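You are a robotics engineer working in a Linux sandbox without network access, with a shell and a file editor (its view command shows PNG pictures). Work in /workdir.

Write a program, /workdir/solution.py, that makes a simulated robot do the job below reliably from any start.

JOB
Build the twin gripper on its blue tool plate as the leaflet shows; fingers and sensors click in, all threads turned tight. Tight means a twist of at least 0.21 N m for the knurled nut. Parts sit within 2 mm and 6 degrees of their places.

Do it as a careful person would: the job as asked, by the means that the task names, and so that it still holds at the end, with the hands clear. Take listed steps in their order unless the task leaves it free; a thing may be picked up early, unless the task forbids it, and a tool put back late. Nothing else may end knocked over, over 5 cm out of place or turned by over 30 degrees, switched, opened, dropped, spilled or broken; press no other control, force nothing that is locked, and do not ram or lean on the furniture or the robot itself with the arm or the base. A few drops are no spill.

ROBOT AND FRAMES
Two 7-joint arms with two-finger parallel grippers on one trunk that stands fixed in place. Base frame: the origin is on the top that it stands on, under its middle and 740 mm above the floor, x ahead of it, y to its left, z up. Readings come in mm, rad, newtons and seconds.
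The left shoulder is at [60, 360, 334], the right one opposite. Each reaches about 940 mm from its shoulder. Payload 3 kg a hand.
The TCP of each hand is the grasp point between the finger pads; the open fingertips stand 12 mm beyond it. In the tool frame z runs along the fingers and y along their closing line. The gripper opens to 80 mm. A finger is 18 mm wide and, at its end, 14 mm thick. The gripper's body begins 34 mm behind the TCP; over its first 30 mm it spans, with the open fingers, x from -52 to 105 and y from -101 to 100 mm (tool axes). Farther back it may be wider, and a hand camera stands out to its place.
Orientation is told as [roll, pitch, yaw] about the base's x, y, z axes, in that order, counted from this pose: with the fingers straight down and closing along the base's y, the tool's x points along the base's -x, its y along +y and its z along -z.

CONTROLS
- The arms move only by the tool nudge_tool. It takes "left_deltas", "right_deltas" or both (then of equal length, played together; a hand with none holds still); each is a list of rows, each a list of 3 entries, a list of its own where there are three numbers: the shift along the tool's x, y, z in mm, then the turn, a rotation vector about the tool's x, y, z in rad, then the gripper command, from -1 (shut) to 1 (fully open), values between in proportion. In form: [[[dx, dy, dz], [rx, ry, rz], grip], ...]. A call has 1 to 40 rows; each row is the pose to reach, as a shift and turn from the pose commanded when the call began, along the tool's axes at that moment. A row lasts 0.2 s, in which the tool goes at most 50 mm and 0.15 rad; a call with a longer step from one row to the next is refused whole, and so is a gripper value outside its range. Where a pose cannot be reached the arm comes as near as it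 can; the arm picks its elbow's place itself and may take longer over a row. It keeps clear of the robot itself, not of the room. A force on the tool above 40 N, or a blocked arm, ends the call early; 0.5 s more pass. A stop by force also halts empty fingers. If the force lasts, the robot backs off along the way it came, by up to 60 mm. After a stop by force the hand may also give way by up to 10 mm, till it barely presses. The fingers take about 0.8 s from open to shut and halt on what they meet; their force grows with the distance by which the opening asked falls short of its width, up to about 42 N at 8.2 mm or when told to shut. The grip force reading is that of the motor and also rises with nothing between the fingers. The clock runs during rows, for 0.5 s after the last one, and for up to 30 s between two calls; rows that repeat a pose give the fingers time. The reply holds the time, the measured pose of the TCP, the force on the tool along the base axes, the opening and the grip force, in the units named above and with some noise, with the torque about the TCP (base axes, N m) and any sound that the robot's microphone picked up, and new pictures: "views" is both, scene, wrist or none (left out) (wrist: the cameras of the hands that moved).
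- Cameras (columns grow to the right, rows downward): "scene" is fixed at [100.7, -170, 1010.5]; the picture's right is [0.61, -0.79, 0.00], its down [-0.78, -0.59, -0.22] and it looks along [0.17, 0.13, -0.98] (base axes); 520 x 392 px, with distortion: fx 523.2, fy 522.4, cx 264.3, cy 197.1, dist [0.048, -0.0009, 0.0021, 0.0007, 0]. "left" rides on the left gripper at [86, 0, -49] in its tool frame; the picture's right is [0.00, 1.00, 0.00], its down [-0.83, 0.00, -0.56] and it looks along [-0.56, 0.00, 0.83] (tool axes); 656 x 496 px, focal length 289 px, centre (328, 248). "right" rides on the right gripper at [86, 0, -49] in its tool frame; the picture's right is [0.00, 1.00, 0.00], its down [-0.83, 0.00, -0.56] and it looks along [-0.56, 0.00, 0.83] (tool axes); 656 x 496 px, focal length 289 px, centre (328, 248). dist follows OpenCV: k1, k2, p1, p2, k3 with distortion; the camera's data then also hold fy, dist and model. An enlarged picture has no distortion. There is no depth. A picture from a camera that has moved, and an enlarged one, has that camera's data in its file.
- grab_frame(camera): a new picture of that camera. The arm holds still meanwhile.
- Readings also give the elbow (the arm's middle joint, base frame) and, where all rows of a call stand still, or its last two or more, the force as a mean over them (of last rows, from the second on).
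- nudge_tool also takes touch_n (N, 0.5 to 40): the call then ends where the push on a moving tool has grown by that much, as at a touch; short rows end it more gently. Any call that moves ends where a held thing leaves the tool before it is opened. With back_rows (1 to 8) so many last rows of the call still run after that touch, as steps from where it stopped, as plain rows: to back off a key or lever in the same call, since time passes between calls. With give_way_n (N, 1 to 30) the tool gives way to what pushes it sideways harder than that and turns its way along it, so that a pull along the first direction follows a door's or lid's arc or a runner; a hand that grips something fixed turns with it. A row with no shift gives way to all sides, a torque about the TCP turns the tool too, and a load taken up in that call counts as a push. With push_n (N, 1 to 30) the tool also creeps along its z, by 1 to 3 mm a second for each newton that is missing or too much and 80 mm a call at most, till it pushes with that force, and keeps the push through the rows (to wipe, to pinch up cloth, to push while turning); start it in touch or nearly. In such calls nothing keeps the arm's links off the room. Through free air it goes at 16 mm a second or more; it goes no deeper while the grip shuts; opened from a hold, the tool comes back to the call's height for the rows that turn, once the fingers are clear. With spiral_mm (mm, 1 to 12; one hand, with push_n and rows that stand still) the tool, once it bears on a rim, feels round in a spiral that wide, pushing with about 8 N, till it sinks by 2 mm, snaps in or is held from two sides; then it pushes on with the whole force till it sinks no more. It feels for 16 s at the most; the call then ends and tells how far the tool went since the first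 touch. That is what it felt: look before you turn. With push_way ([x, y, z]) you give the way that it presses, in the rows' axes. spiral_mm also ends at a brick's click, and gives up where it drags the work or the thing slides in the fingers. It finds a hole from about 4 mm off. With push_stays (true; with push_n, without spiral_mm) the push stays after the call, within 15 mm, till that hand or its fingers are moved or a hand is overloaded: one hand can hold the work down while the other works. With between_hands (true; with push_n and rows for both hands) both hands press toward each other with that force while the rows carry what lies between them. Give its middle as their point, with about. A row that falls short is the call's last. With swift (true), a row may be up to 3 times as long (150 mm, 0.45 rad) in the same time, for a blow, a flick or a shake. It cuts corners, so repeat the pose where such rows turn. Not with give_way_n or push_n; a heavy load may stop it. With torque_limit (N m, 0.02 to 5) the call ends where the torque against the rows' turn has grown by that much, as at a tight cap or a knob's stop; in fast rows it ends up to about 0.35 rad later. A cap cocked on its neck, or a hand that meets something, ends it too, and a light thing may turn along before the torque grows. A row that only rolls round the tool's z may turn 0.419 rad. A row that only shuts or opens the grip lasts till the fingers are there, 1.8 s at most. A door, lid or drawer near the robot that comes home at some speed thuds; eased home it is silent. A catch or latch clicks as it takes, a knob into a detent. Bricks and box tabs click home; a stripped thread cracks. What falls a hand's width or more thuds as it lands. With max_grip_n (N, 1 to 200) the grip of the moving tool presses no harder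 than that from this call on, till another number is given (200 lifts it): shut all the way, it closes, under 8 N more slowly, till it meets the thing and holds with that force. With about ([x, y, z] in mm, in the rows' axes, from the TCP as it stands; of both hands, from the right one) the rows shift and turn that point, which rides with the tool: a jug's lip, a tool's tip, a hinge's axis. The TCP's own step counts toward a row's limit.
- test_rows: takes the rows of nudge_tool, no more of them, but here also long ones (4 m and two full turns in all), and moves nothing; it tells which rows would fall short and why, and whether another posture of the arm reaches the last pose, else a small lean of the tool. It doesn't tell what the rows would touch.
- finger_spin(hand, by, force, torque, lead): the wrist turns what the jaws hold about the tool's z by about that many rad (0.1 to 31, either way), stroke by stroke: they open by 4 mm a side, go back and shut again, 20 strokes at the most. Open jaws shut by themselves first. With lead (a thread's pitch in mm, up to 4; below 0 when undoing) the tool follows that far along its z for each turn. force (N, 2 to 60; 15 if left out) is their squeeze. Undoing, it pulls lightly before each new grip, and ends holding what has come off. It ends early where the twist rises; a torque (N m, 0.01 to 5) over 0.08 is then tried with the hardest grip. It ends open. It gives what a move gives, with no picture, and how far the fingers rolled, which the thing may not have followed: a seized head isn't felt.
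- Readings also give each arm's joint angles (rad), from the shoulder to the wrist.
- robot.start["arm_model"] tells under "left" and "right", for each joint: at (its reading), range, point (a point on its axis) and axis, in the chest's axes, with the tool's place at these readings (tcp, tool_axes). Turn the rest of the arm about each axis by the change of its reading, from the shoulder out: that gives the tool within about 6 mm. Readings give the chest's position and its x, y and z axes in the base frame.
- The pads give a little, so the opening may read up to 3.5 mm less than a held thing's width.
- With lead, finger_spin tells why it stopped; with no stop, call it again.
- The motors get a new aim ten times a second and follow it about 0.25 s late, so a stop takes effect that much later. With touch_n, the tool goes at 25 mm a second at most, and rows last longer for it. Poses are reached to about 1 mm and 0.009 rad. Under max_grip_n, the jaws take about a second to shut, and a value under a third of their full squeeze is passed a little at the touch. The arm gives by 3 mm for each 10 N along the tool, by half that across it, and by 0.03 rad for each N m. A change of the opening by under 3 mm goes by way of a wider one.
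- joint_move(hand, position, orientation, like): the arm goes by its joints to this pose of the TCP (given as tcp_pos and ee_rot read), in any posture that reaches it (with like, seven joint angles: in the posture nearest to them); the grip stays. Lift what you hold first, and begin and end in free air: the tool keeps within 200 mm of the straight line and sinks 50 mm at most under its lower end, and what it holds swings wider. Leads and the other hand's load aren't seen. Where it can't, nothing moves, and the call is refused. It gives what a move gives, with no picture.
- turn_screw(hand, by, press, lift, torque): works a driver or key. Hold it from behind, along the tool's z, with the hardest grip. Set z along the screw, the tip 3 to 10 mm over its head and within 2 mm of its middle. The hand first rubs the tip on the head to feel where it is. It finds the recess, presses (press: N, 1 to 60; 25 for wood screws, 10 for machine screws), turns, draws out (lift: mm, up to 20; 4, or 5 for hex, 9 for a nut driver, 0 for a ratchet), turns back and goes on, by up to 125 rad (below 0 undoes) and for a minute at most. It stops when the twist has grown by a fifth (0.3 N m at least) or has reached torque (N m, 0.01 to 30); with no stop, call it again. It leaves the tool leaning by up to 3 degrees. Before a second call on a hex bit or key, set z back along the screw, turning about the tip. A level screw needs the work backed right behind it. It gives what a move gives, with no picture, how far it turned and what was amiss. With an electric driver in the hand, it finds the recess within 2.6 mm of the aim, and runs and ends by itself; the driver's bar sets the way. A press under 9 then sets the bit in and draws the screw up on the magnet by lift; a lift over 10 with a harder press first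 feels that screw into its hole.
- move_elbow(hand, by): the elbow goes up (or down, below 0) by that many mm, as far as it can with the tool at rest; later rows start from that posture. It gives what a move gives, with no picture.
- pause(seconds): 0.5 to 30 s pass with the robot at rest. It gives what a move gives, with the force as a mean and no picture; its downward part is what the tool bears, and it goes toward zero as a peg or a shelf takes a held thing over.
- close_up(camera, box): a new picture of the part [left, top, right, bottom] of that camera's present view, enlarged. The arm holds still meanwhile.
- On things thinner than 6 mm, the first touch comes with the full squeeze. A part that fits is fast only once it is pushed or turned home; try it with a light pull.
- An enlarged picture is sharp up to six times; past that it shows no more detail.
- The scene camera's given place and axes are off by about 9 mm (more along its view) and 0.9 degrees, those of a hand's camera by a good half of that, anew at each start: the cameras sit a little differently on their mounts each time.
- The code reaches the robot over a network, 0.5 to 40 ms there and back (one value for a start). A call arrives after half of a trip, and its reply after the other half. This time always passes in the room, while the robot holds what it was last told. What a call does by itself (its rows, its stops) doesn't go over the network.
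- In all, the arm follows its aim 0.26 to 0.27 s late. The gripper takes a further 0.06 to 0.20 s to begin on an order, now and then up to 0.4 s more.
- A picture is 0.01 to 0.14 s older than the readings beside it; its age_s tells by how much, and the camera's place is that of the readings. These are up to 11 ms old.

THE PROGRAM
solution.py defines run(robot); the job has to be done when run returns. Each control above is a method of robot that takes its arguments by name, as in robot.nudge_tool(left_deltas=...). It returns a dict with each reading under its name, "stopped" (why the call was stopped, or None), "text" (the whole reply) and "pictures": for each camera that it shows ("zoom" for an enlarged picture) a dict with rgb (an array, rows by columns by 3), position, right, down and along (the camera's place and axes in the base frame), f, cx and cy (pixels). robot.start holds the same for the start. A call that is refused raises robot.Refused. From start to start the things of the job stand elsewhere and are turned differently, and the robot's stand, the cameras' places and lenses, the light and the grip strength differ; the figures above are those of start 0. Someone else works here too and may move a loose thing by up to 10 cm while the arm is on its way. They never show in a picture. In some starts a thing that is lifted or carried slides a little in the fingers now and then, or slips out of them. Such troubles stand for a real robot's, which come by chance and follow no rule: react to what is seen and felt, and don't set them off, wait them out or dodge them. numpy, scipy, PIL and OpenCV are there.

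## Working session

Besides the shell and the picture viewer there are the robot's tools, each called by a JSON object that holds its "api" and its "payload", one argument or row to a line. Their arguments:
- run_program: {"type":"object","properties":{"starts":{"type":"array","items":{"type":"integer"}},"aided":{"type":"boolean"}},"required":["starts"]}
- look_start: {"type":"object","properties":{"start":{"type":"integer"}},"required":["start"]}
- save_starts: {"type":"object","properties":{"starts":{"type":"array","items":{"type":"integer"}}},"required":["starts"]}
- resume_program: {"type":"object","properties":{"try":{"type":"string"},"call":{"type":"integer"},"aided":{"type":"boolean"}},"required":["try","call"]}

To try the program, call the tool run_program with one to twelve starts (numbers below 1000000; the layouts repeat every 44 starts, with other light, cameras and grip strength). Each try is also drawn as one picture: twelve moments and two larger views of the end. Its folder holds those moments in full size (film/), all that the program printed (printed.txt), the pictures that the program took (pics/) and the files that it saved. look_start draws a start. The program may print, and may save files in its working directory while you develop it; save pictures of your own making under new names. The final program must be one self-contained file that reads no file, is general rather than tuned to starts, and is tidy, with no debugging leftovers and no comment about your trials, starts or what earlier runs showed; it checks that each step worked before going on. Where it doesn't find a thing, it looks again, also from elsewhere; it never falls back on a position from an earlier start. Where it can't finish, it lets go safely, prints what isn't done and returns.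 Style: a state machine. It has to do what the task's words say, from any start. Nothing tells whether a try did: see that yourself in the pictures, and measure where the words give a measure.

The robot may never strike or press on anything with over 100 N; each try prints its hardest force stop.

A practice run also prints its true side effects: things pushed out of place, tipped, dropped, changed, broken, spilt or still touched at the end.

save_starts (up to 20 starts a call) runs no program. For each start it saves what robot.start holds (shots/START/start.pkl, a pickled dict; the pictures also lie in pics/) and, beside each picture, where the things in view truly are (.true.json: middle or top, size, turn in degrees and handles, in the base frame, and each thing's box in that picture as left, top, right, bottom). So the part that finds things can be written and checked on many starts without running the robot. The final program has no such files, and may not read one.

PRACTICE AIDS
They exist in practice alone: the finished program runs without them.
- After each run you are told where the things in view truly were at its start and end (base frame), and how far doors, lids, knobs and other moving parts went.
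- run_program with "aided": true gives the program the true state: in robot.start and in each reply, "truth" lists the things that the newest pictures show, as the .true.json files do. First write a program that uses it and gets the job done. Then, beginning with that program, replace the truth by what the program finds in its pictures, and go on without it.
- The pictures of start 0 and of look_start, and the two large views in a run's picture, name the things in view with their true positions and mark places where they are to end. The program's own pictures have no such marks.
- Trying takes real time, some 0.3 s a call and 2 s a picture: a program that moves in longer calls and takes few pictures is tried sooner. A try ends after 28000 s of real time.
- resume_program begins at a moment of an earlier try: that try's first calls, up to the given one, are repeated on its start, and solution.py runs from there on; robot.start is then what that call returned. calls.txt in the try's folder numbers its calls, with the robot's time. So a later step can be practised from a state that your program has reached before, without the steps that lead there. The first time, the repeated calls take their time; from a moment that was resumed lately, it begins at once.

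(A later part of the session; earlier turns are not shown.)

```bash
cd /workdir; cat src/b_shapes.py src/c_vision.py
```

```text
# ---------------------------------------------------------------- shapes

def line(a, b, step):
    """Samples of a straight edge: rows of a point and the edge's direction there."""
    a, b = np.asarray(a, float), np.asarray(b, float)
    count = max(1, round(np.linalg.norm(b - a) / step))
    points = a + (b - a) * ((np.arange(count) + 0.5) / count)[:, None]
    return np.hstack([points, np.tile(unit(b - a), (count, 1))])


def ring(x, y, z, radius, step):
    angle = circle(max(10, round(2 * np.pi * radius / step)))
    cos, sin, flat = np.cos(angle), np.sin(angle), np.zeros_like(angle)
    return np.c_[x + radius * cos, y + radius * sin, z + flat, -sin, cos, flat]


def across_slab(start, way, low, high):
    """Between which shares of its way a ray is within the bounds."""
    way = np.where(abs(way) < 1e-9, 1e-9, way)
    a, b = (low - start) / way, (high - start) / way
    return np.minimum(a, b), np.maximum(a, b)


class Box:
    """A block; one without thickness is a mark on a face."""

    def __init__(self, a, b, paint=None):
        self.low, self.high = np.minimum(a, b).astype(float), np.maximum(a, b).astype(float)
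        self.paint = paint
        self.flat = (self.high - self.low).min() == 0
        self.corners = np.array(list(itertools.product(*zip(self.low, self.high))))

    def moved(self, offset):
        return Box(self.low + offset, self.high + offset, self.paint)

    def holds(self, points, margin=0.0):
        return ((points >= self.low - margin) & (points <= self.high + margin)).all(-1)

    def blocks(self, points, eye):
        enter, leave = across_slab(points, eye - points, self.low + 0.2, self.high - 0.2)
        return np.maximum(enter.max(-1), 0) < np.minimum(leave.min(-1), 1)

    def skin(self, step):
        """Points on the faces, with their normals."""
        faces = []
        for axis, (level, sign) in itertools.product(range(3), ((self.low, -1), (self.high, 1))):
            lines = [spread(low, high, step) for low, high in zip(self.low, self.high)]
            lines[axis] = level[axis:axis + 1]
            face = np.stack(np.meshgrid(*lines), -1).reshape(-1, 3)
            faces.append(np.hstack([face, np.tile(sign * np.eye(3)[axis], (len(face), 1))]))
        return np.vstack(faces)

    def inner(self, depth):
        """The same shape with its faces' borders left out by so much."""
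        depth = np.minimum(depth, (self.high - self.low) / 2)
        return Box(self.low + depth, self.high - depth), depth

    def edges(self, step):
        corners = np.unique(self.corners, axis=0)
        return np.vstack([line(a, b, step) for a, b in itertools.combinations(corners, 2)
                          if np.count_nonzero(a - b) == 1])

    def outline(self, eye, step):
        return np.zeros((0, 6))


class Rod:
    """An upright cylinder with chamfered ends; one without height is a round mark."""

    def __init__(self, radius, bottom, top, paint=None, at=(0, 0), chamfer=0.0):
        self.radius, self.bottom, self.top, self.chamfer = radius, bottom, top, chamfer
        self.at, self.paint, self.flat = np.array(at, float), paint, bottom == top

    def moved(self, offset):
        return Rod(self.radius, self.bottom + offset[2], self.top + offset[2], self.paint,
                   self.at + offset[:2], self.chamfer)

    def holds(self, points, margin=0.0):
        return ((np.linalg.norm(points[..., :2] - self.at, axis=-1) <= self.radius + margin)
                & (points[..., 2] >= self.bottom - margin) & (points[..., 2] <= self.top + margin))

    def blocks(self, points, eye):
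        way = eye - points
        enter, leave = across_slab(points[:, 2], way[:, 2], self.bottom + 0.2, self.top - 0.2)
        enter, leave = np.maximum(enter, 0), np.minimum(leave, 1)
        offset, way = points[:, :2] - self.at, way[:, :2]
        nearest = np.clip(-(offset * way).sum(1) / ((way ** 2).sum(1) + 1e-9), enter, leave)
        return (enter < leave) & (np.linalg.norm(offset + nearest[:, None] * way, axis=1) < self.radius - 0.2)

    def skin(self, step):
        faces = []
        for z in spread(self.bottom, self.top, step):
            rim = ring(*self.at, z, self.radius, step)
            faces.append(np.hstack([rim[:, :3], cross(rim[:, 3:], Z)]))
        for (z, sign), radius in itertools.product(((self.bottom, -1), (self.top, 1)),
                                                   spread(0, self.radius, step)[1:]):
            rim = ring(*self.at, z, radius, step)
            faces.append(np.hstack([rim[:, :3], np.tile(sign * Z, (len(rim), 1))]))
        return np.vstack(faces)

    def inner(self, depth):
        depth = np.array([depth, depth, min(depth, (self.top - self.bottom) / 2)])
        return Rod(self.radius - depth[0], self.bottom + depth[2], self.top - depth[2], at=self.at), depth

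    def edges(self, step):
        return np.vstack([ring(*self.at, z, self.radius, step)
                          for z in {self.bottom + self.chamfer, self.top - self.chamfer}])

    def outline(self, eye, step):
        """The two lines along which the side turns away from the eye."""
        offset = eye[:2] - self.at
        if self.flat or np.linalg.norm(offset) < 3 * self.radius:
            return np.zeros((0, 6))
        angles = np.arctan2(offset[1], offset[0]) + np.arccos(self.radius / np.linalg.norm(offset)) * np.r_[-1, 1]
        feet = self.at + self.radius * np.c_[np.cos(angles), np.sin(angles)]
        return np.vstack([line((*foot, self.bottom + 1), (*foot, self.top - 1), step) for foot in feet])


PAINTS = ('mat', 'not mat', 'grey', 'dark', 'blue', 'green', 'orange', 'yellow', 'brass')


class Kind:
    """The shape of one sort of thing, with the samples by which pictures are matched to it."""

    def __init__(self, name, shapes, rests=(np.eye(4),), step=2.0, rounded=False):
        self.name, self.shapes, self.step, self.rounded = name, shapes, step, rounded
        self.solids = [shape for shape in shapes if not shape.flat]
        self.points = np.vstack([solid.skin(1.9)[:, :3] for solid in self.solids])
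        self.coarse = np.vstack([solid.skin(9)[:, :3] for solid in self.solids])
        self.middle = (self.points.min(0) + self.points.max(0)) / 2
        self.top = self.points[self.points[:, 2] > self.points[:, 2].max() - 0.1].mean(0)
        self.radius = np.linalg.norm(self.points - self.middle, axis=1).max()
        self.rests = [self.on_table(rest) for rest in rests]
        self.attitudes = [turn(tilt * X) @ turn(spin * Z) @ shift(*-self.middle) for tilt in spread(0, np.pi, 0.4)
                          for spin in circle(1 if rounded else max(1, round(12 * np.sin(tilt))))]
        self.edges = np.vstack([self.creases(shape) for shape in shapes])
        self.patches = np.vstack([self.painted(shape) for shape in shapes if shape.paint])

    def on_table(self, pose):
        """The pose with the thing's middle over the origin and its lowest point at zero."""
        x, y, _ = carry(pose, [self.middle])[0]
        return shift(-x, -y, -carry(pose, self.points)[:, 2].min()) @ pose

    def holds(self, points, margin=0.0):
        return np.any([solid.holds(points, margin) for solid in self.solids], axis=0)

    def blocks(self, points, eye):
        return np.any([solid.blocks(points, eye) for solid in self.solids], axis=0)

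    def creases(self, shape):
        """A shape's edges, less those where it runs flush into another one."""
        edges = shape.edges(self.step)
        if shape.flat or isinstance(shape, Rod):
            return edges
        first = np.roll(edges[:, 3:], 1, axis=1)
        second = np.roll(first, 1, axis=1)
        filled = sum(self.holds(edges[:, :3] + 0.2 * (a * first + b * second)).astype(int)
                     for a, b in itertools.product((-1, 1), repeat=2))
        return edges[filled % 2 == 1]

    def painted(self, shape):
        """Rows of a point on the open surface, its normal and the number of its paint."""
        inner, depth = shape.inner(1.3)
        skin = inner.skin(1.5 * self.step)
        skin[:, :3] += skin[:, 3:] * depth
        keep = ~self.holds(skin[:, :3] + 0.5 * skin[:, 3:])
        if shape.flat:
            keep &= self.holds(skin[:, :3] - 0.5 * skin[:, 3:]) & (abs(skin[:, 3:]) @ depth == 0)
        else:
            for mark in self.shapes:
                keep &= ~(mark.flat & mark.holds(skin[:, :3], 1.0))
        return np.c_[skin[keep], np.full(keep.sum(), PAINTS.index(shape.paint))]

    def visible_edges(self, eye):
        edges = np.vstack([self.edges] + [solid.outline(eye, self.step) for solid in self.solids])
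        rays = unit(eye - edges[:, :3])
        return edges[~self.blocks(edges[:, :3] + 1.2 * rays, eye) & (abs((rays * edges[:, 3:]).sum(1)) < 0.95)]

    def visible_patches(self, eye):
        patches = self.patches[(unit(eye - self.patches[:, :3]) * self.patches[:, 3:6]).sum(1) > 0.35]
        return patches[~self.blocks(patches[:, :3], eye)]


def finger(name, paint, side):
    """A finger whose blade stands on the given side (in x) of its base."""
    shapes = [Box((-4.5, -4.5, 0), (4.5, 4.5, 9), 'grey'), Box((-8, -8, 9), (8, 8, 21), paint),
              Box((0, -8, 21), (8 * side, 8, 53), paint)]
    rests = [np.eye(4), turn(np.pi / 2 * X), turn(-np.pi / 2 * X), turn(side * np.pi / 2 * Y),
             turn(-side * (np.pi / 2 + 0.245) * Y), turn(np.pi * X)]
    return Kind(name, shapes, rests)


SIDES = (-1, 1)
PLATE = Kind('tool plate', [
    Box((-90, -60, 0), (90, 60, 12), 'blue'), Box((-25, -53, 12), (25, -39, 12), 'grey'),
    *[Rod(4, 12, 27, at=(52 * side, -42), chamfer=1.0) for side in SIDES],
    *[Rod(radius, 12, 12, at=(52 * side, y)) for side in SIDES for radius, y in ((7, 12), (5, 47))]], step=4.0)
BUSH = Kind('centring bush', [
    Rod(6, 0, 19, 'brass', chamfer=1.0), Rod(3, 19, 19, 'dark'), Rod(3, 0, 0, 'dark')],
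    [np.eye(4), turn(np.pi / 2 * X)], step=1.5, rounded=True)
BODY = Kind('gripper body', [
    Box((-23, -14, 0), (23, 14, 46), 'grey'), Box((-14, -68, 0), (14, -14, 8), 'grey'),
    *[Box((2.5 * side, -11, 46), (22.5 * side, 11, 58), 'grey') for side in SIDES],
    *[Box((7.2 * side, -5.3, 58), (17.8 * side, 5.3, 58), 'dark') for side in SIDES],
    Box((-23, -14, 18), (23, -14, 28), 'dark'), Rod(4.6, 8, 8, at=(0, -54))],
    [np.eye(4), turn(np.pi / 2 * Y), turn(-np.pi / 2 * Y), turn(-np.pi / 2 * X), turn(np.pi * X),
     turn(0.72 * X)], step=3.0)
NUT = Kind('knurled nut', [
    Rod(14, 5.7, 16, 'grey', chamfer=0.6), Rod(9, 0, 5.7, 'grey'), Rod(4.3, 16, 16), Rod(4.3, 0, 0)],
    [np.eye(4), turn(np.pi / 2 * X), turn(np.pi * X)], rounded=True)
SENSOR = Kind('sleeve sensor', [
    Rod(4, 0, 8.2, 'grey', chamfer=0.6), Rod(8.4, 8.2, 12.4, 'grey'), Rod(6, 12.4, 32.3, 'grey'),
    Rod(7, 32.3, 58, 'yellow', chamfer=0.4)],
    [np.eye(4), turn(1.6 * X), turn(np.pi * X)], rounded=True)
VEE = finger('vee finger', 'green', 1)
FLAT = finger('flat finger', 'orange', -1)
HOLES = [(x, y) for x in (-22, 22) for y in (-22, 22)]  # of the finger stand; a peg fits them only crosswise
STAND_FEET = [Box((-62, -12, 0), (62, 12, 3.3), 'grey'), *[Rod(5, 3.3, 5.5, at=(52 * side, 0)) for side in SIDES]]
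FINGER_STAND = Kind('finger stand', [
    Box((-40, -40, 0), (40, 40, 15.8), 'grey'), *STAND_FEET,
    *[Box((x - 4.6, y - 4.6, 15.8), (x + 4.6, y + 4.6, 15.8)) for x, y in HOLES]], step=4.0)
SENSOR_STAND = Kind('sensor stand', [
    Box((-40, -15, 0), (40, 15, 15.8), 'grey'), *STAND_FEET,
    *[Rod(4.7, 15.8, 15.8, at=(22 * side, 0)) for side in SIDES]], step=4.0)
PARTS = (BUSH, BODY, NUT, SENSOR, VEE, FLAT)
FINGERS = (VEE, FLAT)
CLICKING = (SENSOR, VEE, FLAT)


# ---------------------------------------------------------------- pictures

PICTURE = np.array([656.0, 496.0])
FOCAL = 289.0
MAT_COLOUR = np.array([-0.31, -0.2, 4.7], np.float32)
FOOT = 60, 360  # where the left arm stands; the right one is opposite
CAMERA = shift(86, 0, -49) @ turn(-0.595 * Y) @ turn(np.pi / 2 * Z)  # in the tool frame


def edge_field(image, floor):
    """Per pixel the clear edge that runs there, as cos and sin of twice its normal's angle."""
    dx, dy = (cv2.Sobel(image, cv2.CV_32F, *order, scale=1 / 8) for order in ((1, 0), (0, 1)))
    xx, yy, xy = (cv2.GaussianBlur((a * b).sum(2), (0, 0), 0.6) for a, b in ((dx, dx), (dy, dy), (dx, dy)))
    return np.dstack([xx - yy, 2 * xy]) / (xx + yy + floor ** 2)[..., None]


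def sample(image, pixels):
    """An image's values at an array of pixels; zero outside of it."""
    flat = pixels.reshape(-1, 2).astype(np.float32)
    padded = np.resize(flat, (len(flat) // 1000 + 1, 1000, 2))
    values = cv2.remap(image, padded, None, cv2.INTER_LINEAR)
    return values.reshape(-1, *image.shape[2:])[:len(flat)].reshape(pixels.shape[:-1] + image.shape[2:])


def ramp(values, none, full):
    """Zero at one bound and beyond, one at the other bound and beyond."""
    return np.clip((values - none) / (full - none), 0, 1)


def from_feet(x, y):
    """How far places are from the nearer arm's foot."""
    return np.hypot(x - FOOT[0], abs(y) - FOOT[1])


def behind_feet(points, eye):
    """Which points are hidden by the foot of an arm."""
    feet = [Rod(60, -10, 400, at=(FOOT[0], side * FOOT[1])) for side in SIDES]
    return np.any([foot.blocks(np.array(points), eye) for foot in feet], axis=0)


class View:
    """One picture of a hand camera."""

    def __init__(self, picture, arm, past_load=False):
        self.arm, self.opening = arm, arm.width
        self.covered = [arm.load] if past_load and len(arm.load) else []
        self.rgb = picture['rgb']
        self.focal, self.centre = picture['f'], np.array([picture['cx'], picture['cy']]) - 0.5
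        self.reported = shift(*picture['position'])
        axes = np.array([picture['right'], picture['down'], picture['along']]).T
        self.reported[:3, :3] = Rotation.from_matrix(axes).as_matrix()
        self.tool = self.reported @ inverse(CAMERA)
        colours = self.colours()[::4, ::4]
        greenish = (abs(colours - MAT_COLOUR) < (0.15, 0.15, 1.2)).all(-1)
        if greenish.mean() > 0.25 and self.focal < 1.5 * FOCAL:
            arm.mat_colour = np.median(colours[greenish], axis=0)

    @property
    def pose(self):
        return self.reported @ self.arm.mount

    @property
    def eye(self):
        return self.pose[:3, 3]

    def project(self, points):
        seen = carry(inverse(self.pose), points)
        return seen[..., :2] / np.maximum(seen[..., 2:], 1) * self.focal + self.centre

    def scale(self, point):
        """Pixels per mm at a point."""
        return self.focal / max((point - self.eye) @ self.pose[:3, 2], 1)

    def colours(self):
        """Per pixel the logarithms of red over green, of blue over green and of green."""
        red, green, blue = cv2.split(np.log(cv2.GaussianBlur(self.rgb.astype(np.float32), (0, 0), 0.7) + 4))
        return np.dstack([red - green, blue - green, green])

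    def paints(self):
        """Per pixel how well it matches each paint (0 to 255), judged against the mat's colour."""
        red, blue, light = cv2.split(self.colours() - self.arm.mat_colour)
        glare = 0.7 * ramp(self.rgb[..., :2].min(2).astype(np.float32), 240, 252)
        matches = {
            'mat': ramp(np.hypot(red, blue), 0.12, 0.06) * ramp(light, -1.6, -1.1),
            'grey': ramp(np.hypot(red - 0.3, blue - 0.13), 0.22, 0.13) * ramp(light, -1.3, -0.8),
            'dark': ramp(light, -0.3, -0.8),
            'blue': ramp(blue - red, 0.15, 0.4) * ramp(blue, 0.15, 0.3),
            'green': ramp(red, -0.15, -0.4) * ramp(blue, 0.2, 0.0),
            'orange': ramp(red, 0.48, 0.62) * ramp(blue, 0.0, -0.2),
            'yellow': ramp(blue, -0.15, -0.35) * ramp(abs(red - 0.38), 0.25, 0.15) * ramp(light, -0.8, -0.4),
            'brass': np.maximum(ramp(blue - 0.4 * red, -0.1, -0.25) * ramp(abs(red - 0.3), 0.5, 0.38), glare)}
        matches['not mat'] = 1 - matches['mat']
        return (255 * np.dstack([matches[paint] for paint in PAINTS])).astype(np.uint8)

    def tone(self):
        return cv2.GaussianBlur(np.sqrt(self.rgb.astype(np.float32)), (0, 0), 0.6)

    def edge_field(self):
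        return edge_field(self.tone, 0.25)

    def free(self):
        """One where the picture is not covered by the hand itself."""
        mask = np.ones(self.rgb.shape[:2], np.uint8)
        for points in [box.corners for box in finger_boxes(self.opening) + HAND[:1]] + self.covered:
            points = carry(self.tool, points + 1.2 * np.sign(points - points.mean(0)))
            cv2.fillConvexPoly(mask, cv2.convexHull(self.project(points).round().astype(np.int32)), 0)
        return cv2.erode(mask, np.ones((5, 5), np.uint8), borderValue=0)

    def sees(self, points, others=()):
        """Which points show in the picture, with other things standing in the way."""
        seen = (sample(self.free, self.project(points)) > 0) & ~behind_feet(points, self.eye)
        for other in others:
            if seen.any():
                to_other = inverse(other.pose)
                seen[seen] = ~other.kind.blocks(carry(to_other, points[seen]), carry(to_other, [self.eye])[0])
        return seen

    def skyline(self, points):
        """Per pixel the height of the highest one among the points that show there."""
        heights = np.zeros(self.rgb.shape[:2], np.float32)
        pixels = self.project(points).round().astype(int)[:, ::-1]
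        inside = ((pixels >= 0) & (pixels < heights.shape)).all(1)
        np.maximum.at(heights, tuple(pixels[inside].T), points[inside, 2])
        return cv2.morphologyEx(heights, cv2.MORPH_CLOSE, np.ones((2 * int(self.focal / 200 + 1) + 1,) * 2, np.uint8))

    def edges_of(self, kind, pose, others=()):
        """The edge samples of a thing that show in this picture, in its own frame."""
        edges = kind.visible_edges(carry(inverse(pose), [self.eye])[0])
        points = carry(pose, edges[:, :3])
        return edges[self.sees(points + 1.2 * unit(self.eye - points), others)]

    def edge_support(self, kind, pose, others):
        """For each edge sample in view, how clearly the picture has an edge along it."""
        edges = self.edges_of(kind, pose, others)
        points, directions = carry(pose, edges[:, :3]), edges[:, 3:] @ pose[:3, :3].T
        du, dv = unit(self.project(points + 0.1 * directions) - self.project(points)).T
        normals = unit(cross(points - self.eye, directions))
        found = sample(self.edge_field, self.project(points + np.array([-0.5, 0, 0.5])[:, None, None] * normals))
        return np.max(found[..., 0] * (dv ** 2 - du ** 2) - found[..., 1] * 2 * du * dv, axis=0)

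    def paint_support(self, kind, pose, others):
        """For each patch in view, how well it has its paint.

        Metal mirrors the ground unless it faces up: bare metal tells nothing then, and brass may look dark,
        above all on the plate.
        """
        patches = kind.visible_patches(carry(inverse(pose), [self.eye])[0])
        points, normals = carry(pose, patches[:, :3]), patches[:, 3:6] @ pose[:3, :3].T
        paints, facing_up = patches[:, 6].astype(int), normals[:, 2] > 0.6
        matches = sample(self.paints, self.project(points)) / 255
        off_mat = carry(pose, [kind.middle])[0, 2] > 11
        darkened = ((paints == PAINTS.index('brass')) & ~facing_up) * (1.0 if off_mat else 0.6)
        support = np.maximum(matches[np.arange(len(paints)), paints], darkened * matches[:, PAINTS.index('dark')])
        return support[((paints > PAINTS.index('dark')) | facing_up) & self.sees(points + 0.5 * normals, others)]

    def find_edges(self, points, directions, reach):
        """For each edge sample a plane through the eye and the picture's nearest edge, and a weight."""
        normals = unit(cross(points - self.eye, directions))
        pixel = 1 / self.scale(points.mean(0))
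        reach = max(reach, 1.3 * pixel)
        step = max(0.5 * pixel, reach / 12)
        offsets = np.arange(-np.ceil(reach / step) - 2, np.ceil(reach / step) + 3) * step
        grid = points[:, None] + normals[:, None] * offsets[:, None]
        profile = np.mean([sample(self.tone, self.project(grid + along * directions[:, None]))
                           for along in (-0.6, 0, 0.6)], axis=0)
        slope = np.linalg.norm(profile[:, 2:] - profile[:, :-2], axis=2)
        before, here, after = slope[:, :-2], slope[:, 1:-1], slope[:, 2:]
        offsets = offsets[2:-2]
        appeal = np.where((here >= before) & (here > after), np.sqrt(here), 0) * np.exp(-(offsets / reach) ** 2)
        best = np.arange(len(points)), appeal.argmax(1)
        bend = np.maximum(2 * here[best] - before[best] - after[best], 1e-6)
        offset = offsets[best[1]] + step * np.clip((after[best] - before[best]) / bend / 2, -0.5, 0.5)
        weight = (appeal[best] > 0) * here[best] ** 2 / (here[best] ** 2 + 0.5 ** 2)
        return unit(cross(points + normals * offset[:, None] - self.eye, directions)), weight


def fit(kind, views, model, spreads, reaches, others=()):
    """The numbers for which model(numbers, view), a pose, lays a thing's edges on the pictures'."""
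    spreads = np.asarray(spreads, float)
    numbers = np.zeros(len(spreads))
    for reach in reaches:
        found = []
        for view in views:
            pose = model(numbers, view)
            edges = view.edges_of(kind, pose, others)
            if len(edges) > 5:
                points = carry(pose, edges[:, :3])
                normals, weights = view.find_edges(points, edges[:, 3:] @ pose[:3, :3].T, reach)
                slopes = [((carry(model(numbers + 1e-3 * change, view), edges[:, :3]) - points) * normals).sum(1)
                          for change in np.diag(spreads)]
                noise = np.full(len(points), np.hypot(0.15, 0.4 / view.scale(points.mean(0))))
                found.append(np.c_[((points - view.eye) * normals).sum(1), weights, noise, 1e3 * np.array(slopes).T])
        if not found:
            break
        found = np.vstack(found)
        (misses, weights, noise), slopes = found[:, :3].T, found[:, 3:]
        step = np.zeros(len(spreads))
        for _ in range(5):
            trust = weights / noise ** 2 / (1 + ((misses + slopes @ step) / np.maximum(noise, reach / 4)) ** 2) / 6
            step = -np.linalg.solve(slopes.T @ (slopes * trust[:, None]) + np.eye(len(spreads)),
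                                    slopes.T @ (misses * trust) + numbers / spreads)
        numbers = numbers + step * spreads
    return numbers
```

```bash
cd /workdir; cat src/d_space.py src/e_arm.py
```

```text
# ---------------------------------------------------------------- the robot's shape and its room

HAND = [Box((-21, -104, -111), (21, 104, -35)),     # palm
        Box((-53, -18, -82), (-21, 18, -45)),       # connector
        Box((78, -14, -82), (112, 14, -49)),        # camera
        Box((21, -10, -100), (85, 10, -68)),        # its bracket
        Box((-44, -44, -160), (44, 90, -108))]      # flange
FINGERTIP = 12.5   # how far the fingers reach beyond the TCP
BALL = np.array([[0, 0, -1]] + [[np.cos(a) * r, np.sin(a) * r, z]
                                for r, z in ((1, 0), (0.7, -0.7)) for a in circle(8)])


@functools.lru_cache(maxsize=64)
def finger_boxes(opening):
    layers = ((9, 0, 15, -5, FINGERTIP), (10, 7, 21, -12, -5), (10, 9, 26.5, -36, -12))
    return [Box((-half, side * (opening / 2 + inner), top), (half, side * (opening / 2 + outer), tip))
            for side in (-1, 1) for half, inner, outer, top, tip in layers]


def shell(boxes, step):
    """Points on the boxes, but for their faces toward the wrist."""
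    skin = np.vstack([box.skin(step) for box in boxes])
    return np.unique(skin[skin[:, 5] > -1, :3], axis=0)


HAND_POINTS = shell(HAND, 14)


@functools.lru_cache(maxsize=64)
def hand_points(opening):
    return np.vstack([shell(finger_boxes(opening), 9), HAND_POINTS])


class Relief:
    """The height of whatever stands at each place of the table."""
    CELL = 2.0
    CORNER = np.array([-340.0, -1100.0])
    SIZE = (600, 1100)
    MARGINS = (2, 4, 8, 14, 24)
    NOTHING, WALL = -100.0, 2000.0

    def __init__(self, heights=None):
        self.heights = np.full(self.SIZE, self.NOTHING, np.float32) if heights is None else heights.copy()
        self.widened = {}

    @classmethod
    def cells(cls, points):
        return tuple(np.clip((points[..., axis] - corner) / cls.CELL + 0.5, 0, size - 1).astype(int)
                     for axis, (corner, size) in enumerate(zip(cls.CORNER, cls.SIZE)))

    @classmethod
    @functools.cache
    def places(cls):
        return np.indices(cls.SIZE) * cls.CELL + cls.CORNER[:, None, None]

    @classmethod
    def of_room(cls, edge=-450.0, wall=700.0):
        """The arms' feet, the camera mast, the walls, and the shelf that stands beyond the table's right edge."""
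        relief = cls()
        x, y = cls.places()
        relief.heights[from_feet(x, y) < 99] = 225
        relief.heights[np.hypot(x, y) < 54] = 42
        relief.heights[(abs(y) < 30) & (x > -30) & (x < 73)] = 102
        relief.heights[np.hypot(np.maximum(x + 5, 0), y) < 38] = cls.WALL
        relief.heights[(x > wall) | (x < -300) | (y > 980) | (y < edge - 530)] = cls.WALL
        relief.heights[x < np.where(y < edge - 40, np.minimum(edge - 40 - y, 50), -np.inf)] = cls.WALL
        return relief

    def add(self, points):
        np.maximum.at(self.heights, self.cells(points), points[:, 2])
        self.widened = {}
        return self

    def widen(self, margin):
        """The heights with everything made wider by the margin."""
        if margin not in self.widened:
            reach = int(np.ceil(margin / self.CELL))
            disc = np.hypot(*(np.indices((2 * reach + 1,) * 2) - reach)) <= reach + 0.3
            self.widened[margin] = cv2.dilate(self.heights, disc.astype(np.uint8))
        return self.widened[margin]

    def surface(self):
        """Points on the tops and the sides of what stands on the table."""
        tops = np.dstack([*self.places(), self.heights])
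        low = (self.heights > 0) & (self.heights < 230)
        rims = tops[low & (cv2.erode(self.heights, np.ones((3, 3), np.uint8)) < self.heights - 5)]
        return np.vstack([tops[low]] + [rims[rims[:, 2] > drop] - drop * Z for drop in range(3, 100, 3)])

    def clearance(self, points, margins=MARGINS):
        """The room that each set of points has; zero or less where it touches something."""
        cells, heights = np.ravel_multi_index(self.cells(points), self.SIZE), points[..., 2].astype(np.float32)
        return np.max([np.minimum((heights - self.widen(margin).take(cells)).min(-1), margin)
                       for margin in margins], axis=0)


class Kinematics:
    """Joint angles to poses and back, for many poses at once."""
    PARKED = np.array([0.7, 0.22, -1.5, 2.25, 0.2, 0.85, -0.8])  # the shoulder's narrow side faces the other arm's work
    RADII = np.array([72, 64, 62, 58, 58, 64, 64, 64, 60, 60, 60, 56, 44, 56, 56, 56, 48.0])
    TRUNK, WRIST = slice(0, 5), slice(13, None)  # which of these balls belong to the arm's foot and to its end
    SLACK = 0.45  # a distance from the joints' ends that is wide enough

    def __init__(self, start, side):
        model = start['arm_model'][side]
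        chest = shift(*start['chest position'])
        chest[:3, :3] = np.array(start['chest axes']).T
        tool = shift(*model['tcp'])
        tool[:3, :3] = np.array(model['tool_axes']).T
        self.tool = chest @ tool
        self.zero = np.array(model['at'])
        self.low, self.high = np.array(model['range']).T
        points, axes = carry(chest, model['point']), unit(np.array(model['axis']) @ chest[:3, :3].T)
        self.shoulder, self.upward = points[0], np.sign(axes[0, 2])
        self.lines = np.stack([np.c_[points, np.ones(7)], np.c_[axes, np.zeros(7)]], -1)
        self.screws = np.zeros((7, 4, 4))  # how each joint moves what it carries, for each rad
        levers = np.stack([np.vstack([X, Y, Z, -point]) for point in points])
        self.screws[:, :3] = np.swapaxes(cross(axes[:, None], levers), 1, 2)
        self.inner_side = -np.sign(self.forward(0 * self.zero[None])[2][0, 5, 1] * self.shoulder[1])

    def forward(self, joints):
        """The tool's poses, and a point and the direction of each joint's axis."""
        angles, screws = (joints - self.zero).T[..., None, None], self.screws[:, None]
        frames = np.eye(4) + np.sin(angles) * screws + (1 - np.cos(angles)) * (screws @ screws)
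        for i in range(1, 7):
            frames[i] = frames[i - 1] @ frames[i]
        points, axes = (frames[..., :3, :] @ self.lines[:, None]).transpose(3, 1, 0, 2)
        return frames[-1] @ self.tool, points, axes

    def solve(self, poses, seeds):
        """Joint angles near the seeds but away from the joints' ends, and whether they reach the poses."""
        joints = np.array(seeds, float)
        miss = np.ones(len(joints))
        for turn_number in range(22):
            todo = np.flatnonzero((miss > 3e-4) & ((miss < 0.15) | (turn_number < 10)))
            if not len(todo):
                break
            tool, points, axes = self.forward(joints[todo])
            rest = poses[todo, :3, :3] @ np.swapaxes(tool[:, :3, :3], 1, 2)
            axis = rest[:, [2, 0, 1], [1, 2, 0]] - rest[:, [1, 2, 0], [2, 0, 1]]
            angle = np.arctan2(np.linalg.norm(axis, axis=1), np.trace(rest, axis1=1, axis2=2) - 1)
            error = np.hstack([(poses[todo, :3, 3] - tool[:, :3, 3]) / 300, unit(axis) * angle[:, None]])
            miss[todo] = np.linalg.norm(error, axis=1)
            slopes = np.concatenate([cross(axes, tool[:, None, :3, 3] - points) / 300, axes], 2)
            ease = np.clip(joints[todo], self.low + self.SLACK, self.high - self.SLACK) - joints[todo]
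            ease *= 0.5 * (turn_number < 10)
            error -= (ease[:, None] @ slopes)[:, 0]
            normal = np.swapaxes(slopes, 1, 2) @ slopes + 1e-3 * np.eye(6)
            step = ease + (slopes @ np.linalg.solve(normal, error[..., None]))[..., 0]
            step /= np.maximum(1, abs(step).max(1, keepdims=True) / 0.5)
            joints[todo] = np.clip(joints[todo] + step, self.low + 0.03, self.high - 0.03)
        return joints, miss < 2e-3

    def seeds(self, poses, swivel, flip):
        """Rough joint angles for the poses, with the third and the fifth joint as given."""
        wrist = poses[:, :3, 3] - 210 * poses[:, :3, 2] - self.shoulder
        bearing = np.arctan2(wrist[:, 1], wrist[:, 0])
        seed = [0, 0.3, swivel, 2.8, flip, 0.1, 0] if flip else [0, 0.2, swivel, 2.2, 0, 0.75, 0]
        seeds = np.tile(seed, (len(poses), 1))
        seeds[:, 0] = self.upward * bearing - swivel
        tool, _, axes = self.forward(seeds)
        rest = np.swapaxes(tool[:, :3, :3], 1, 2) @ poses[:, :3, :3]
        roll = np.arctan2(rest[:, 1, 0] - rest[:, 0, 1], rest[:, 0, 0] + rest[:, 1, 1])
        middle = (self.low[6] + self.high[6]) / 2
        seeds[:, 6] = (roll * (axes[:, 6] * tool[:, :3, 2]).sum(1) - middle + np.pi) % (2 * np.pi) - np.pi + middle
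        return seeds

    def slack(self, joints):
        """How far each posture is from a joint's end and from a stretched elbow."""
        ends = np.minimum(joints - self.low, self.high - joints)
        ends[:, 3] = np.minimum(2 * ends[:, 3], joints[:, 3] - 0.7)
        return ends.min(1)

    def balls(self, joints):
        """The middles of balls that cover the arm, from its foot to its flange."""
        tool, points, axes = self.forward(joints)
        shoulder, top, elbow, wrist, flange = (points[:, i] for i in (1, 2, 3, 4, 6))
        back = axes[:, 4] * np.sign(((elbow - wrist) * axes[:, 4]).sum(1, keepdims=True))
        return np.stack(
            [shoulder - drop * Z for drop in (310, 220, 130)]
            + [shoulder + side * 72 * axes[:, 1] for side in SIDES]
            + [shoulder + share * (top - shoulder) for share in (0.25, 0.55, 0.85)]
            + [elbow + side * 52 * axes[:, 3] for side in SIDES]
            + [wrist + length * back + self.inner_side * offset * axes[:, 5]
               for length, offset in ((300, 0), (205, 25), (105, 80), (0, 75), (0, 0))]
            + [flange - length * tool[:, :3, 2] for length in (130, 55)], 1)


def gap_to_balls(points, radii, balls, ball_radii):
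    """The least gap between each set of points (or balls) and its set of balls."""
    square = ((points ** 2).sum(-1)[..., None] + (balls ** 2).sum(-1)[..., None, :]
              - 2 * points @ np.swapaxes(balls, -1, -2))
    return (np.sqrt(np.maximum(square, 0)) - np.reshape(radii, (-1, 1)) - ball_radii).min((-1, -2))


# ---------------------------------------------------------------- one arm

class Arm:
    """Moves one arm and keeps its readings."""
    APART = 22.0  # what the robot keeps between its own links; half of it for the hand
    DEEP = 50.0   # the greatest lack of room that is told apart
    STYLES = [(0, 0, 1.0)] + [(sign * swivel, sign * flip, share) for sign in SIDES  # third joint, fifth joint, merit
                              for swivel, flip, share in ((0.7, 0, 0.9), (0, 1.2, 0.45), (0, 2.3, 0.3))]

    def __init__(self, robot, side):
        self.robot, self.side = robot, side
        self.kinematics = Kinematics(robot.start, side)
        self.other = None
        self.dice = np.random.default_rng(0)
        self.mount = np.eye(4)      # the hand camera's true pose in its reported one
        self.mat_colour = MAT_COLOUR
        self.load = NO_POINTS       # points of what the fingers hold, in the tool frame
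        self.bias = np.eye(4)       # the tool's pose as the camera's place gives it, against the readings
        self.shunned = []           # postures that led to trouble
        self.blocked = []           # postures in which the arm met something
        self.snaps = self.pops = 0  # how often a part was heard to click home, and to come loose again
        self.read(robot.start)
        self.aim = self.pose
        self.opening = self.width

    def read(self, reply):
        self.pose = (self.bias @ shift(*reply[f'{self.side}_tcp_pos'])
                     @ turn(Rotation.from_euler('xyz', reply[f'{self.side}_ee_rot']).as_rotvec()) @ DOWN)
        self.joints = np.array(reply[f'{self.side}_joint angles'])
        self.force = np.array(reply[f'{self.side}_force'])
        self.width = reply[f'{self.side}_grip_width']
        self.squeeze = reply[f'{self.side}_grasp_force']
        self.stopped = reply['stopped']
        self.text = reply['text']
        sounds = ' '.join(line for line in self.text.splitlines() if line.startswith('heard'))
        self.snaps += sounds.count('snap')
        self.pops += sounds.count('pop')

    # -- planning

    def other_balls(self, joints):
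        """Balls that cover the other arm and its hand in a posture, and their radii."""
        other = self.other.kinematics
        hand = carry(other.forward(joints[None])[0][0], [(30, y, -60) for y in (-60, 0, 60)])
        return np.vstack([other.balls(joints[None])[0], hand]), np.r_[Kinematics.RADII, 85, 85, 85]

    def hand_room(self, poses, relief, opening, others):
        """The hand's clearance from the table, the things on it and the other arm."""
        hand = carry(poses, hand_points(opening))
        lowest, lowest_but_fingers = hand[..., 2].min(1), hand[:, -len(HAND_POINTS):, 2].min(1)
        return np.min([relief.clearance(hand), 10 * (lowest - 1), lowest_but_fingers - 2,
                       gap_to_balls(hand[:, ::3], 0, *others) - self.APART / 2], axis=0)

    def arm_room(self, joints, relief, others):
        """The clearance of the arm's links, and that of the hand from the arm's own foot."""
        balls, radii = self.kinematics.balls(joints), Kinematics.RADII
        trunk, wrist, links = Kinematics.TRUNK, Kinematics.WRIST, slice(Kinematics.TRUNK.stop, None)
        skin = (balls[:, links, None] + radii[links, None, None] * BALL).reshape(len(joints), -1, 3)
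        hand = carry(self.kinematics.forward(joints)[0], HAND_POINTS[::3])
        return np.min([relief.clearance(skin),
                       gap_to_balls(balls[:, links], radii[links], *others) - self.APART,
                       gap_to_balls(balls[:, wrist], radii[wrist], balls[:, trunk], radii[trunk]) - self.APART,
                       gap_to_balls(hand, 0, balls[:, trunk], radii[trunk]) - self.APART / 2,
                       *[150 * (abs(joints - posture)[:, :4].max(1) - 0.2) for posture in self.blocked]], axis=0)

    def postures(self, poses, relief, opening, rise=0.0):
        """For each pose its best posture, that posture after a rise, and their merit (zero: none)."""
        poses, kinematics = np.reshape(poses, (-1, 4, 4)), self.kinematics
        raised, others = shift(z=rise) @ poses, self.other_balls(Kinematics.PARKED)
        best, merit, hand_room = np.zeros((2, len(poses), 7)), np.zeros(len(poses)), np.zeros(len(poses))
        reach = np.linalg.norm((carry(poses, [-210 * Z])[:, 0] - kinematics.shoulder)[:, :2], axis=1)
        for todo in np.array_split(np.flatnonzero(reach < 790), len(poses) // 400 + 1):
            hand_room[todo] = self.hand_room(poses[todo], relief, opening, others)
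        for swivel, flip, share in self.STYLES:
            todo = np.flatnonzero((hand_room >= 2) & (merit < 0.9 * share * np.sqrt(ramp(hand_room, 0, 20)))
                                  & (reach < (350 if flip else 790)))
            if len(todo):
                low, reached = kinematics.solve(poses[todo], kinematics.seeds(poses[todo], swivel, flip))
                todo, low = todo[reached], low[reached]
            if len(todo):
                high, reached = kinematics.solve(raised[todo], low)
                slack = np.minimum(kinematics.slack(low), kinematics.slack(high))
                room = np.min([hand_room[todo], *(self.arm_room(joints, relief, others) for joints in (low, high))], 0)
                value = share * np.sqrt(ramp(room, 0, 20) * ramp(slack, 0, Kinematics.SLACK))
                value *= self.liking(high, raised[todo])
                better = reached & (slack > 0.1) & (room >= 2) & (value > merit[todo])
                merit[todo[better]] = value[better]
                best[:, todo[better]] = low[better], high[better]
        return best[0], best[1], merit

    def liking(self, joints, poses):
        """One for each posture, but less where it is like one that led to trouble: wholly, in hand, or in arm."""
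        liking = np.ones(len(joints))
        for posture in self.shunned:
            off = abs(joints - posture)
            hand_off = abs(poses - self.kinematics.forward(posture[None])[0]) / (0.2, 0.2, 0.2, 20)
            alike = [off.max(1) < 0.25, hand_off.max((1, 2)) < 1, off[:, :5].max(1) < 0.2]
            liking *= np.select(alike, [0.3, 0.4, 0.7], 1.0)
        return liking

    def room(self, joints, relief):
        """The clearance of the arm, the hand and its load in each posture."""
        poses, others = self.kinematics.forward(joints)[0], self.other_balls(self.other.joints)
        rooms = [self.hand_room(poses, relief, round(self.width), others), self.arm_room(joints, relief, others)]
        if len(self.load):
            rooms.append(relief.clearance(carry(poses, self.load)))
        return np.maximum(np.min(rooms, axis=0), -self.DEEP)

    def leg_room(self, start, end, relief):
        """The least clearance on the way from one posture to another; near its ends it need only grow."""
        room = self.room(np.linspace(start, end, int(abs(end - start).max() / 0.04) + 2), relief)
        room = room[np.argmax(room[:7] > -self.DEEP):]  # an arm that has strayed too near a wall may leave it
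        growth = 1.5 * np.arange(len(room)) - 0.5
        return room[room < np.minimum(room[0] + growth, room[-1] + growth[::-1])].min(initial=np.inf)

    def waypoints(self, goal, relief):
        """The present posture, the goal, postures straight above these, and roomy ones scattered between them."""
        kinematics, ends = self.kinematics, np.array([self.joints, goal])
        poses, points = kinematics.forward(ends)[0], [ends]
        for height in (140, 190, 250, 330):
            lower = poses[:, 2, 3] < height - 15
            poses[lower, 2, 3] = height
            tops, reached = kinematics.solve(poses, ends)
            points.append(tops[lower & reached])
        vias = ends[0] + self.dice.uniform(0.1, 0.9, (100, 1)) * (ends[1] - ends[0])
        vias[:, :4] += self.dice.normal(0, (0.2, 0.2, 0.35, 0.25), (100, 4))
        vias[:, 5] = np.pi - vias[:, 1] - vias[:, 3]
        poses = kinematics.forward(vias)[0]
        poses[:, :3, 3] = np.clip(poses[:, :3, 3], (250, -750, 180), (500, 750, 400))
        vias, reached = kinematics.solve(poses, vias)
        points = np.vstack(points + [vias[reached & (kinematics.slack(vias) > 0.12)]])
        return np.vstack([ends, points[2:][self.room(points, relief)[2:] > 5][:36]])

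    def route(self, goal, relief, refused):
        """The shortest way to a posture that leaves enough room and avoids the refused legs; empty if there is none."""
        if self.room(goal[None], relief)[0] < -10:
            return []
        points, rooms = self.waypoints(goal, relief), {}
        lengths = np.linalg.norm((points[:, None] - points) * (1, 1, 1, 1, 0.5, 0.5, 0.3), axis=2) + 0.3
        for start, end in refused:
            lengths[np.ix_(abs(points - start).max(1) < 0.3, abs(points - end).max(1) < 0.3)] = np.inf
        for wanted in (13, 6, 1):
            costs = lengths.copy()
            for _ in range(300):
                _, following = csgraph.dijkstra(costs.T, indices=1, return_predecessors=True)
                stops = [0]
                while following[stops[-1]] >= 0:
                    stops.append(following[stops[-1]])
                for leg in itertools.pairwise(stops):
                    if leg not in rooms:
                        rooms[leg] = self.leg_room(*points[list(leg)], relief)
                    if rooms[leg] < wanted:
                        costs[leg] = np.inf
                        break
                else:
                    if stops[-1] == 1:
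                        return list(points[stops[1:]])
                    break
        return []

    # -- moving

    def travel(self, goal, relief):
        """Goes to a posture; where the robot refuses one route, by another."""
        refused = []
        for _ in range(3):
            route = self.route(goal, relief, refused)
            if not route and not self.rise_above(200):
                break
            for joints in route:
                start = self.joints
                if not self.jump(joints):
                    refused += [(start, joints), (self.joints, joints)]
                    break
                if joints is route[-1]:
                    return
        self.shunned.append(goal)
        raise NoWay(f'no free way for the {self.side} arm')

    def jump(self, joints, splits=3):
        """Goes straight by the joints, in parts if the robot would not follow that way; tells whether it arrived."""
        poses = self.kinematics.forward(np.linspace(self.joints, joints, 13))[0]
        path = poses[:, :3, 3]
        chord = np.linspace(path[0], path[-1], len(path))
        if np.linalg.norm(path - chord, axis=1).max() < 175 and path[:, 2].min() > chord[:, 2].min() - 40:
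            angles = Rotation.from_matrix((poses[-1] @ DOWN)[:3, :3]).as_euler('xyz')
            with contextlib.suppress(self.robot.Refused):
                self.read(self.robot.joint_move(hand=self.side, position=path[-1].tolist(),
                                                orientation=angles.tolist(), like=joints.tolist()))
                self.aim = self.pose
                if self.stopped:
                    self.blocked += [self.joints] * ('blocked' in self.stopped)
                    raise Trouble(self.stopped)
                return True
        return splits > 0 and self.jump((self.joints + joints) / 2, splits - 1) and self.jump(joints, splits - 1)

    def park(self, relief):
        off = abs(self.joints - Kinematics.PARKED)
        if off[[1, 3, 5]].max() > 0.1 or off[[0, 2]].sum() > 0.5:
            self.travel(Kinematics.PARKED, relief)

    def play(self, rows, **options):
        """Runs rows of a pose, as six numbers from the present aim, and an opening; tells whether all ran."""
        deltas = [[way[:3].tolist(), way[3:].tolist(), opening / 40 - 1] for way, opening in rows]
        try:
            self.read(self.robot.nudge_tool(**{f'{self.side}_deltas': deltas}, **options))
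        except self.robot.Refused as refusal:
            raise NoWay(f'the {self.side} arm refused to move: {refusal}') from refusal
        way, self.opening = rows[-1]
        done = not self.stopped and 'out of reach' not in self.text
        if self.stopped and "row's line" in self.stopped and np.linalg.norm(way[:3]) > 0.1:
            gone = untwist(inverse(self.aim) @ self.pose)[:3]
            self.aim = self.aim @ twist(way * (gone @ way[:3]) / (way[:3] @ way[:3]))
        else:
            self.aim = self.aim @ twist(way) if done and 'push_n' not in options else self.pose
        return done

    def move(self, goal=None, opening=None, step=40.0, roll=0.14, rest=0, **options):
        """Moves the tool in a straight line, by rows of at most the given step and roll, and then rests."""
        way = np.zeros(6) if goal is None else untwist(inverse(self.aim) @ goal)
        opening = self.opening if opening is None else float(np.clip(opening, 0, 80))
        count = int(np.clip(np.ceil(max(np.linalg.norm(way[:3]) / step, np.linalg.norm(way[3:]) / roll)), 1, 40 - rest))
        return self.play([(way * min(1.0, (i + 1) / count), opening) for i in range(count + rest)], **options)

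    def wind(self, stroke, shut, wide, **options):
        """Turns what is between the fingers clockwise by as many strokes as one call holds; ends open."""
        rolls = [angle * np.r_[0, 0, 0, Z] for angle in spread(0, stroke, 0.4)]
        rows = [(way, shut) for way in rolls + rolls[-1:]] + [(way, wide) for way in rolls[::-1] + rolls[:1]]
        return self.play(rows * (40 // len(rows)), **options)

    def rise(self, height, **options):
        return self.move(shift(z=height) @ self.aim, **options)

    def rise_above(self, level):
        """Rises till no point of the hand or its load is under the level; tells whether it had to."""
        lack = level - carry(self.pose, np.vstack([hand_points(round(self.width)), self.load]))[:, 2].min()
        if lack > 5:
            self.rise(lack, step=20)
        return lack > 5

    def bear_down(self, force):
        """Pushes straight down for a while and gives way to the sides, so that what it pushes is not canted."""
        self.move(rest=12, push_n=force, push_way=(-self.aim[2, :3]).tolist(), give_way_n=1)

    def ease(self):
        """Gives way until the hand barely presses on anything."""
        for _ in range(3):
            if np.linalg.norm(self.force) > 3.5:
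                self.move(shift(*self.force * (0.12, 0.12, 0.25)) @ self.aim, rest=1)

    def pause(self):
        self.read(self.robot.pause(seconds=0.5))

    # -- looking

    def camera(self, tool):
        return tool @ CAMERA @ self.mount

    def look(self, at=None, zoom=1.0, past_load=False):
        """A picture from the hand's camera, enlarged round a point if one is given."""
        if at is None:
            reply = self.robot.grab_frame(camera=self.side)
        else:
            seen = carry(inverse(self.camera(self.pose)), [at])[0]
            half = PICTURE / 2 / zoom
            middle = np.clip(PICTURE / 2 + FOCAL * seen[:2] / seen[2], half, PICTURE - half)
            box = np.r_[middle - half, middle + half].round().astype(int).tolist()
            reply = self.robot.close_up(camera=self.side, box=box)
        view = View(reply['pictures'][self.side if at is None else 'zoom'], self, past_load)
        self.bias = shift(*(view.tool - self.pose)[:3, 3]) @ self.bias
        self.aim = self.pose = view.tool
        return view
```

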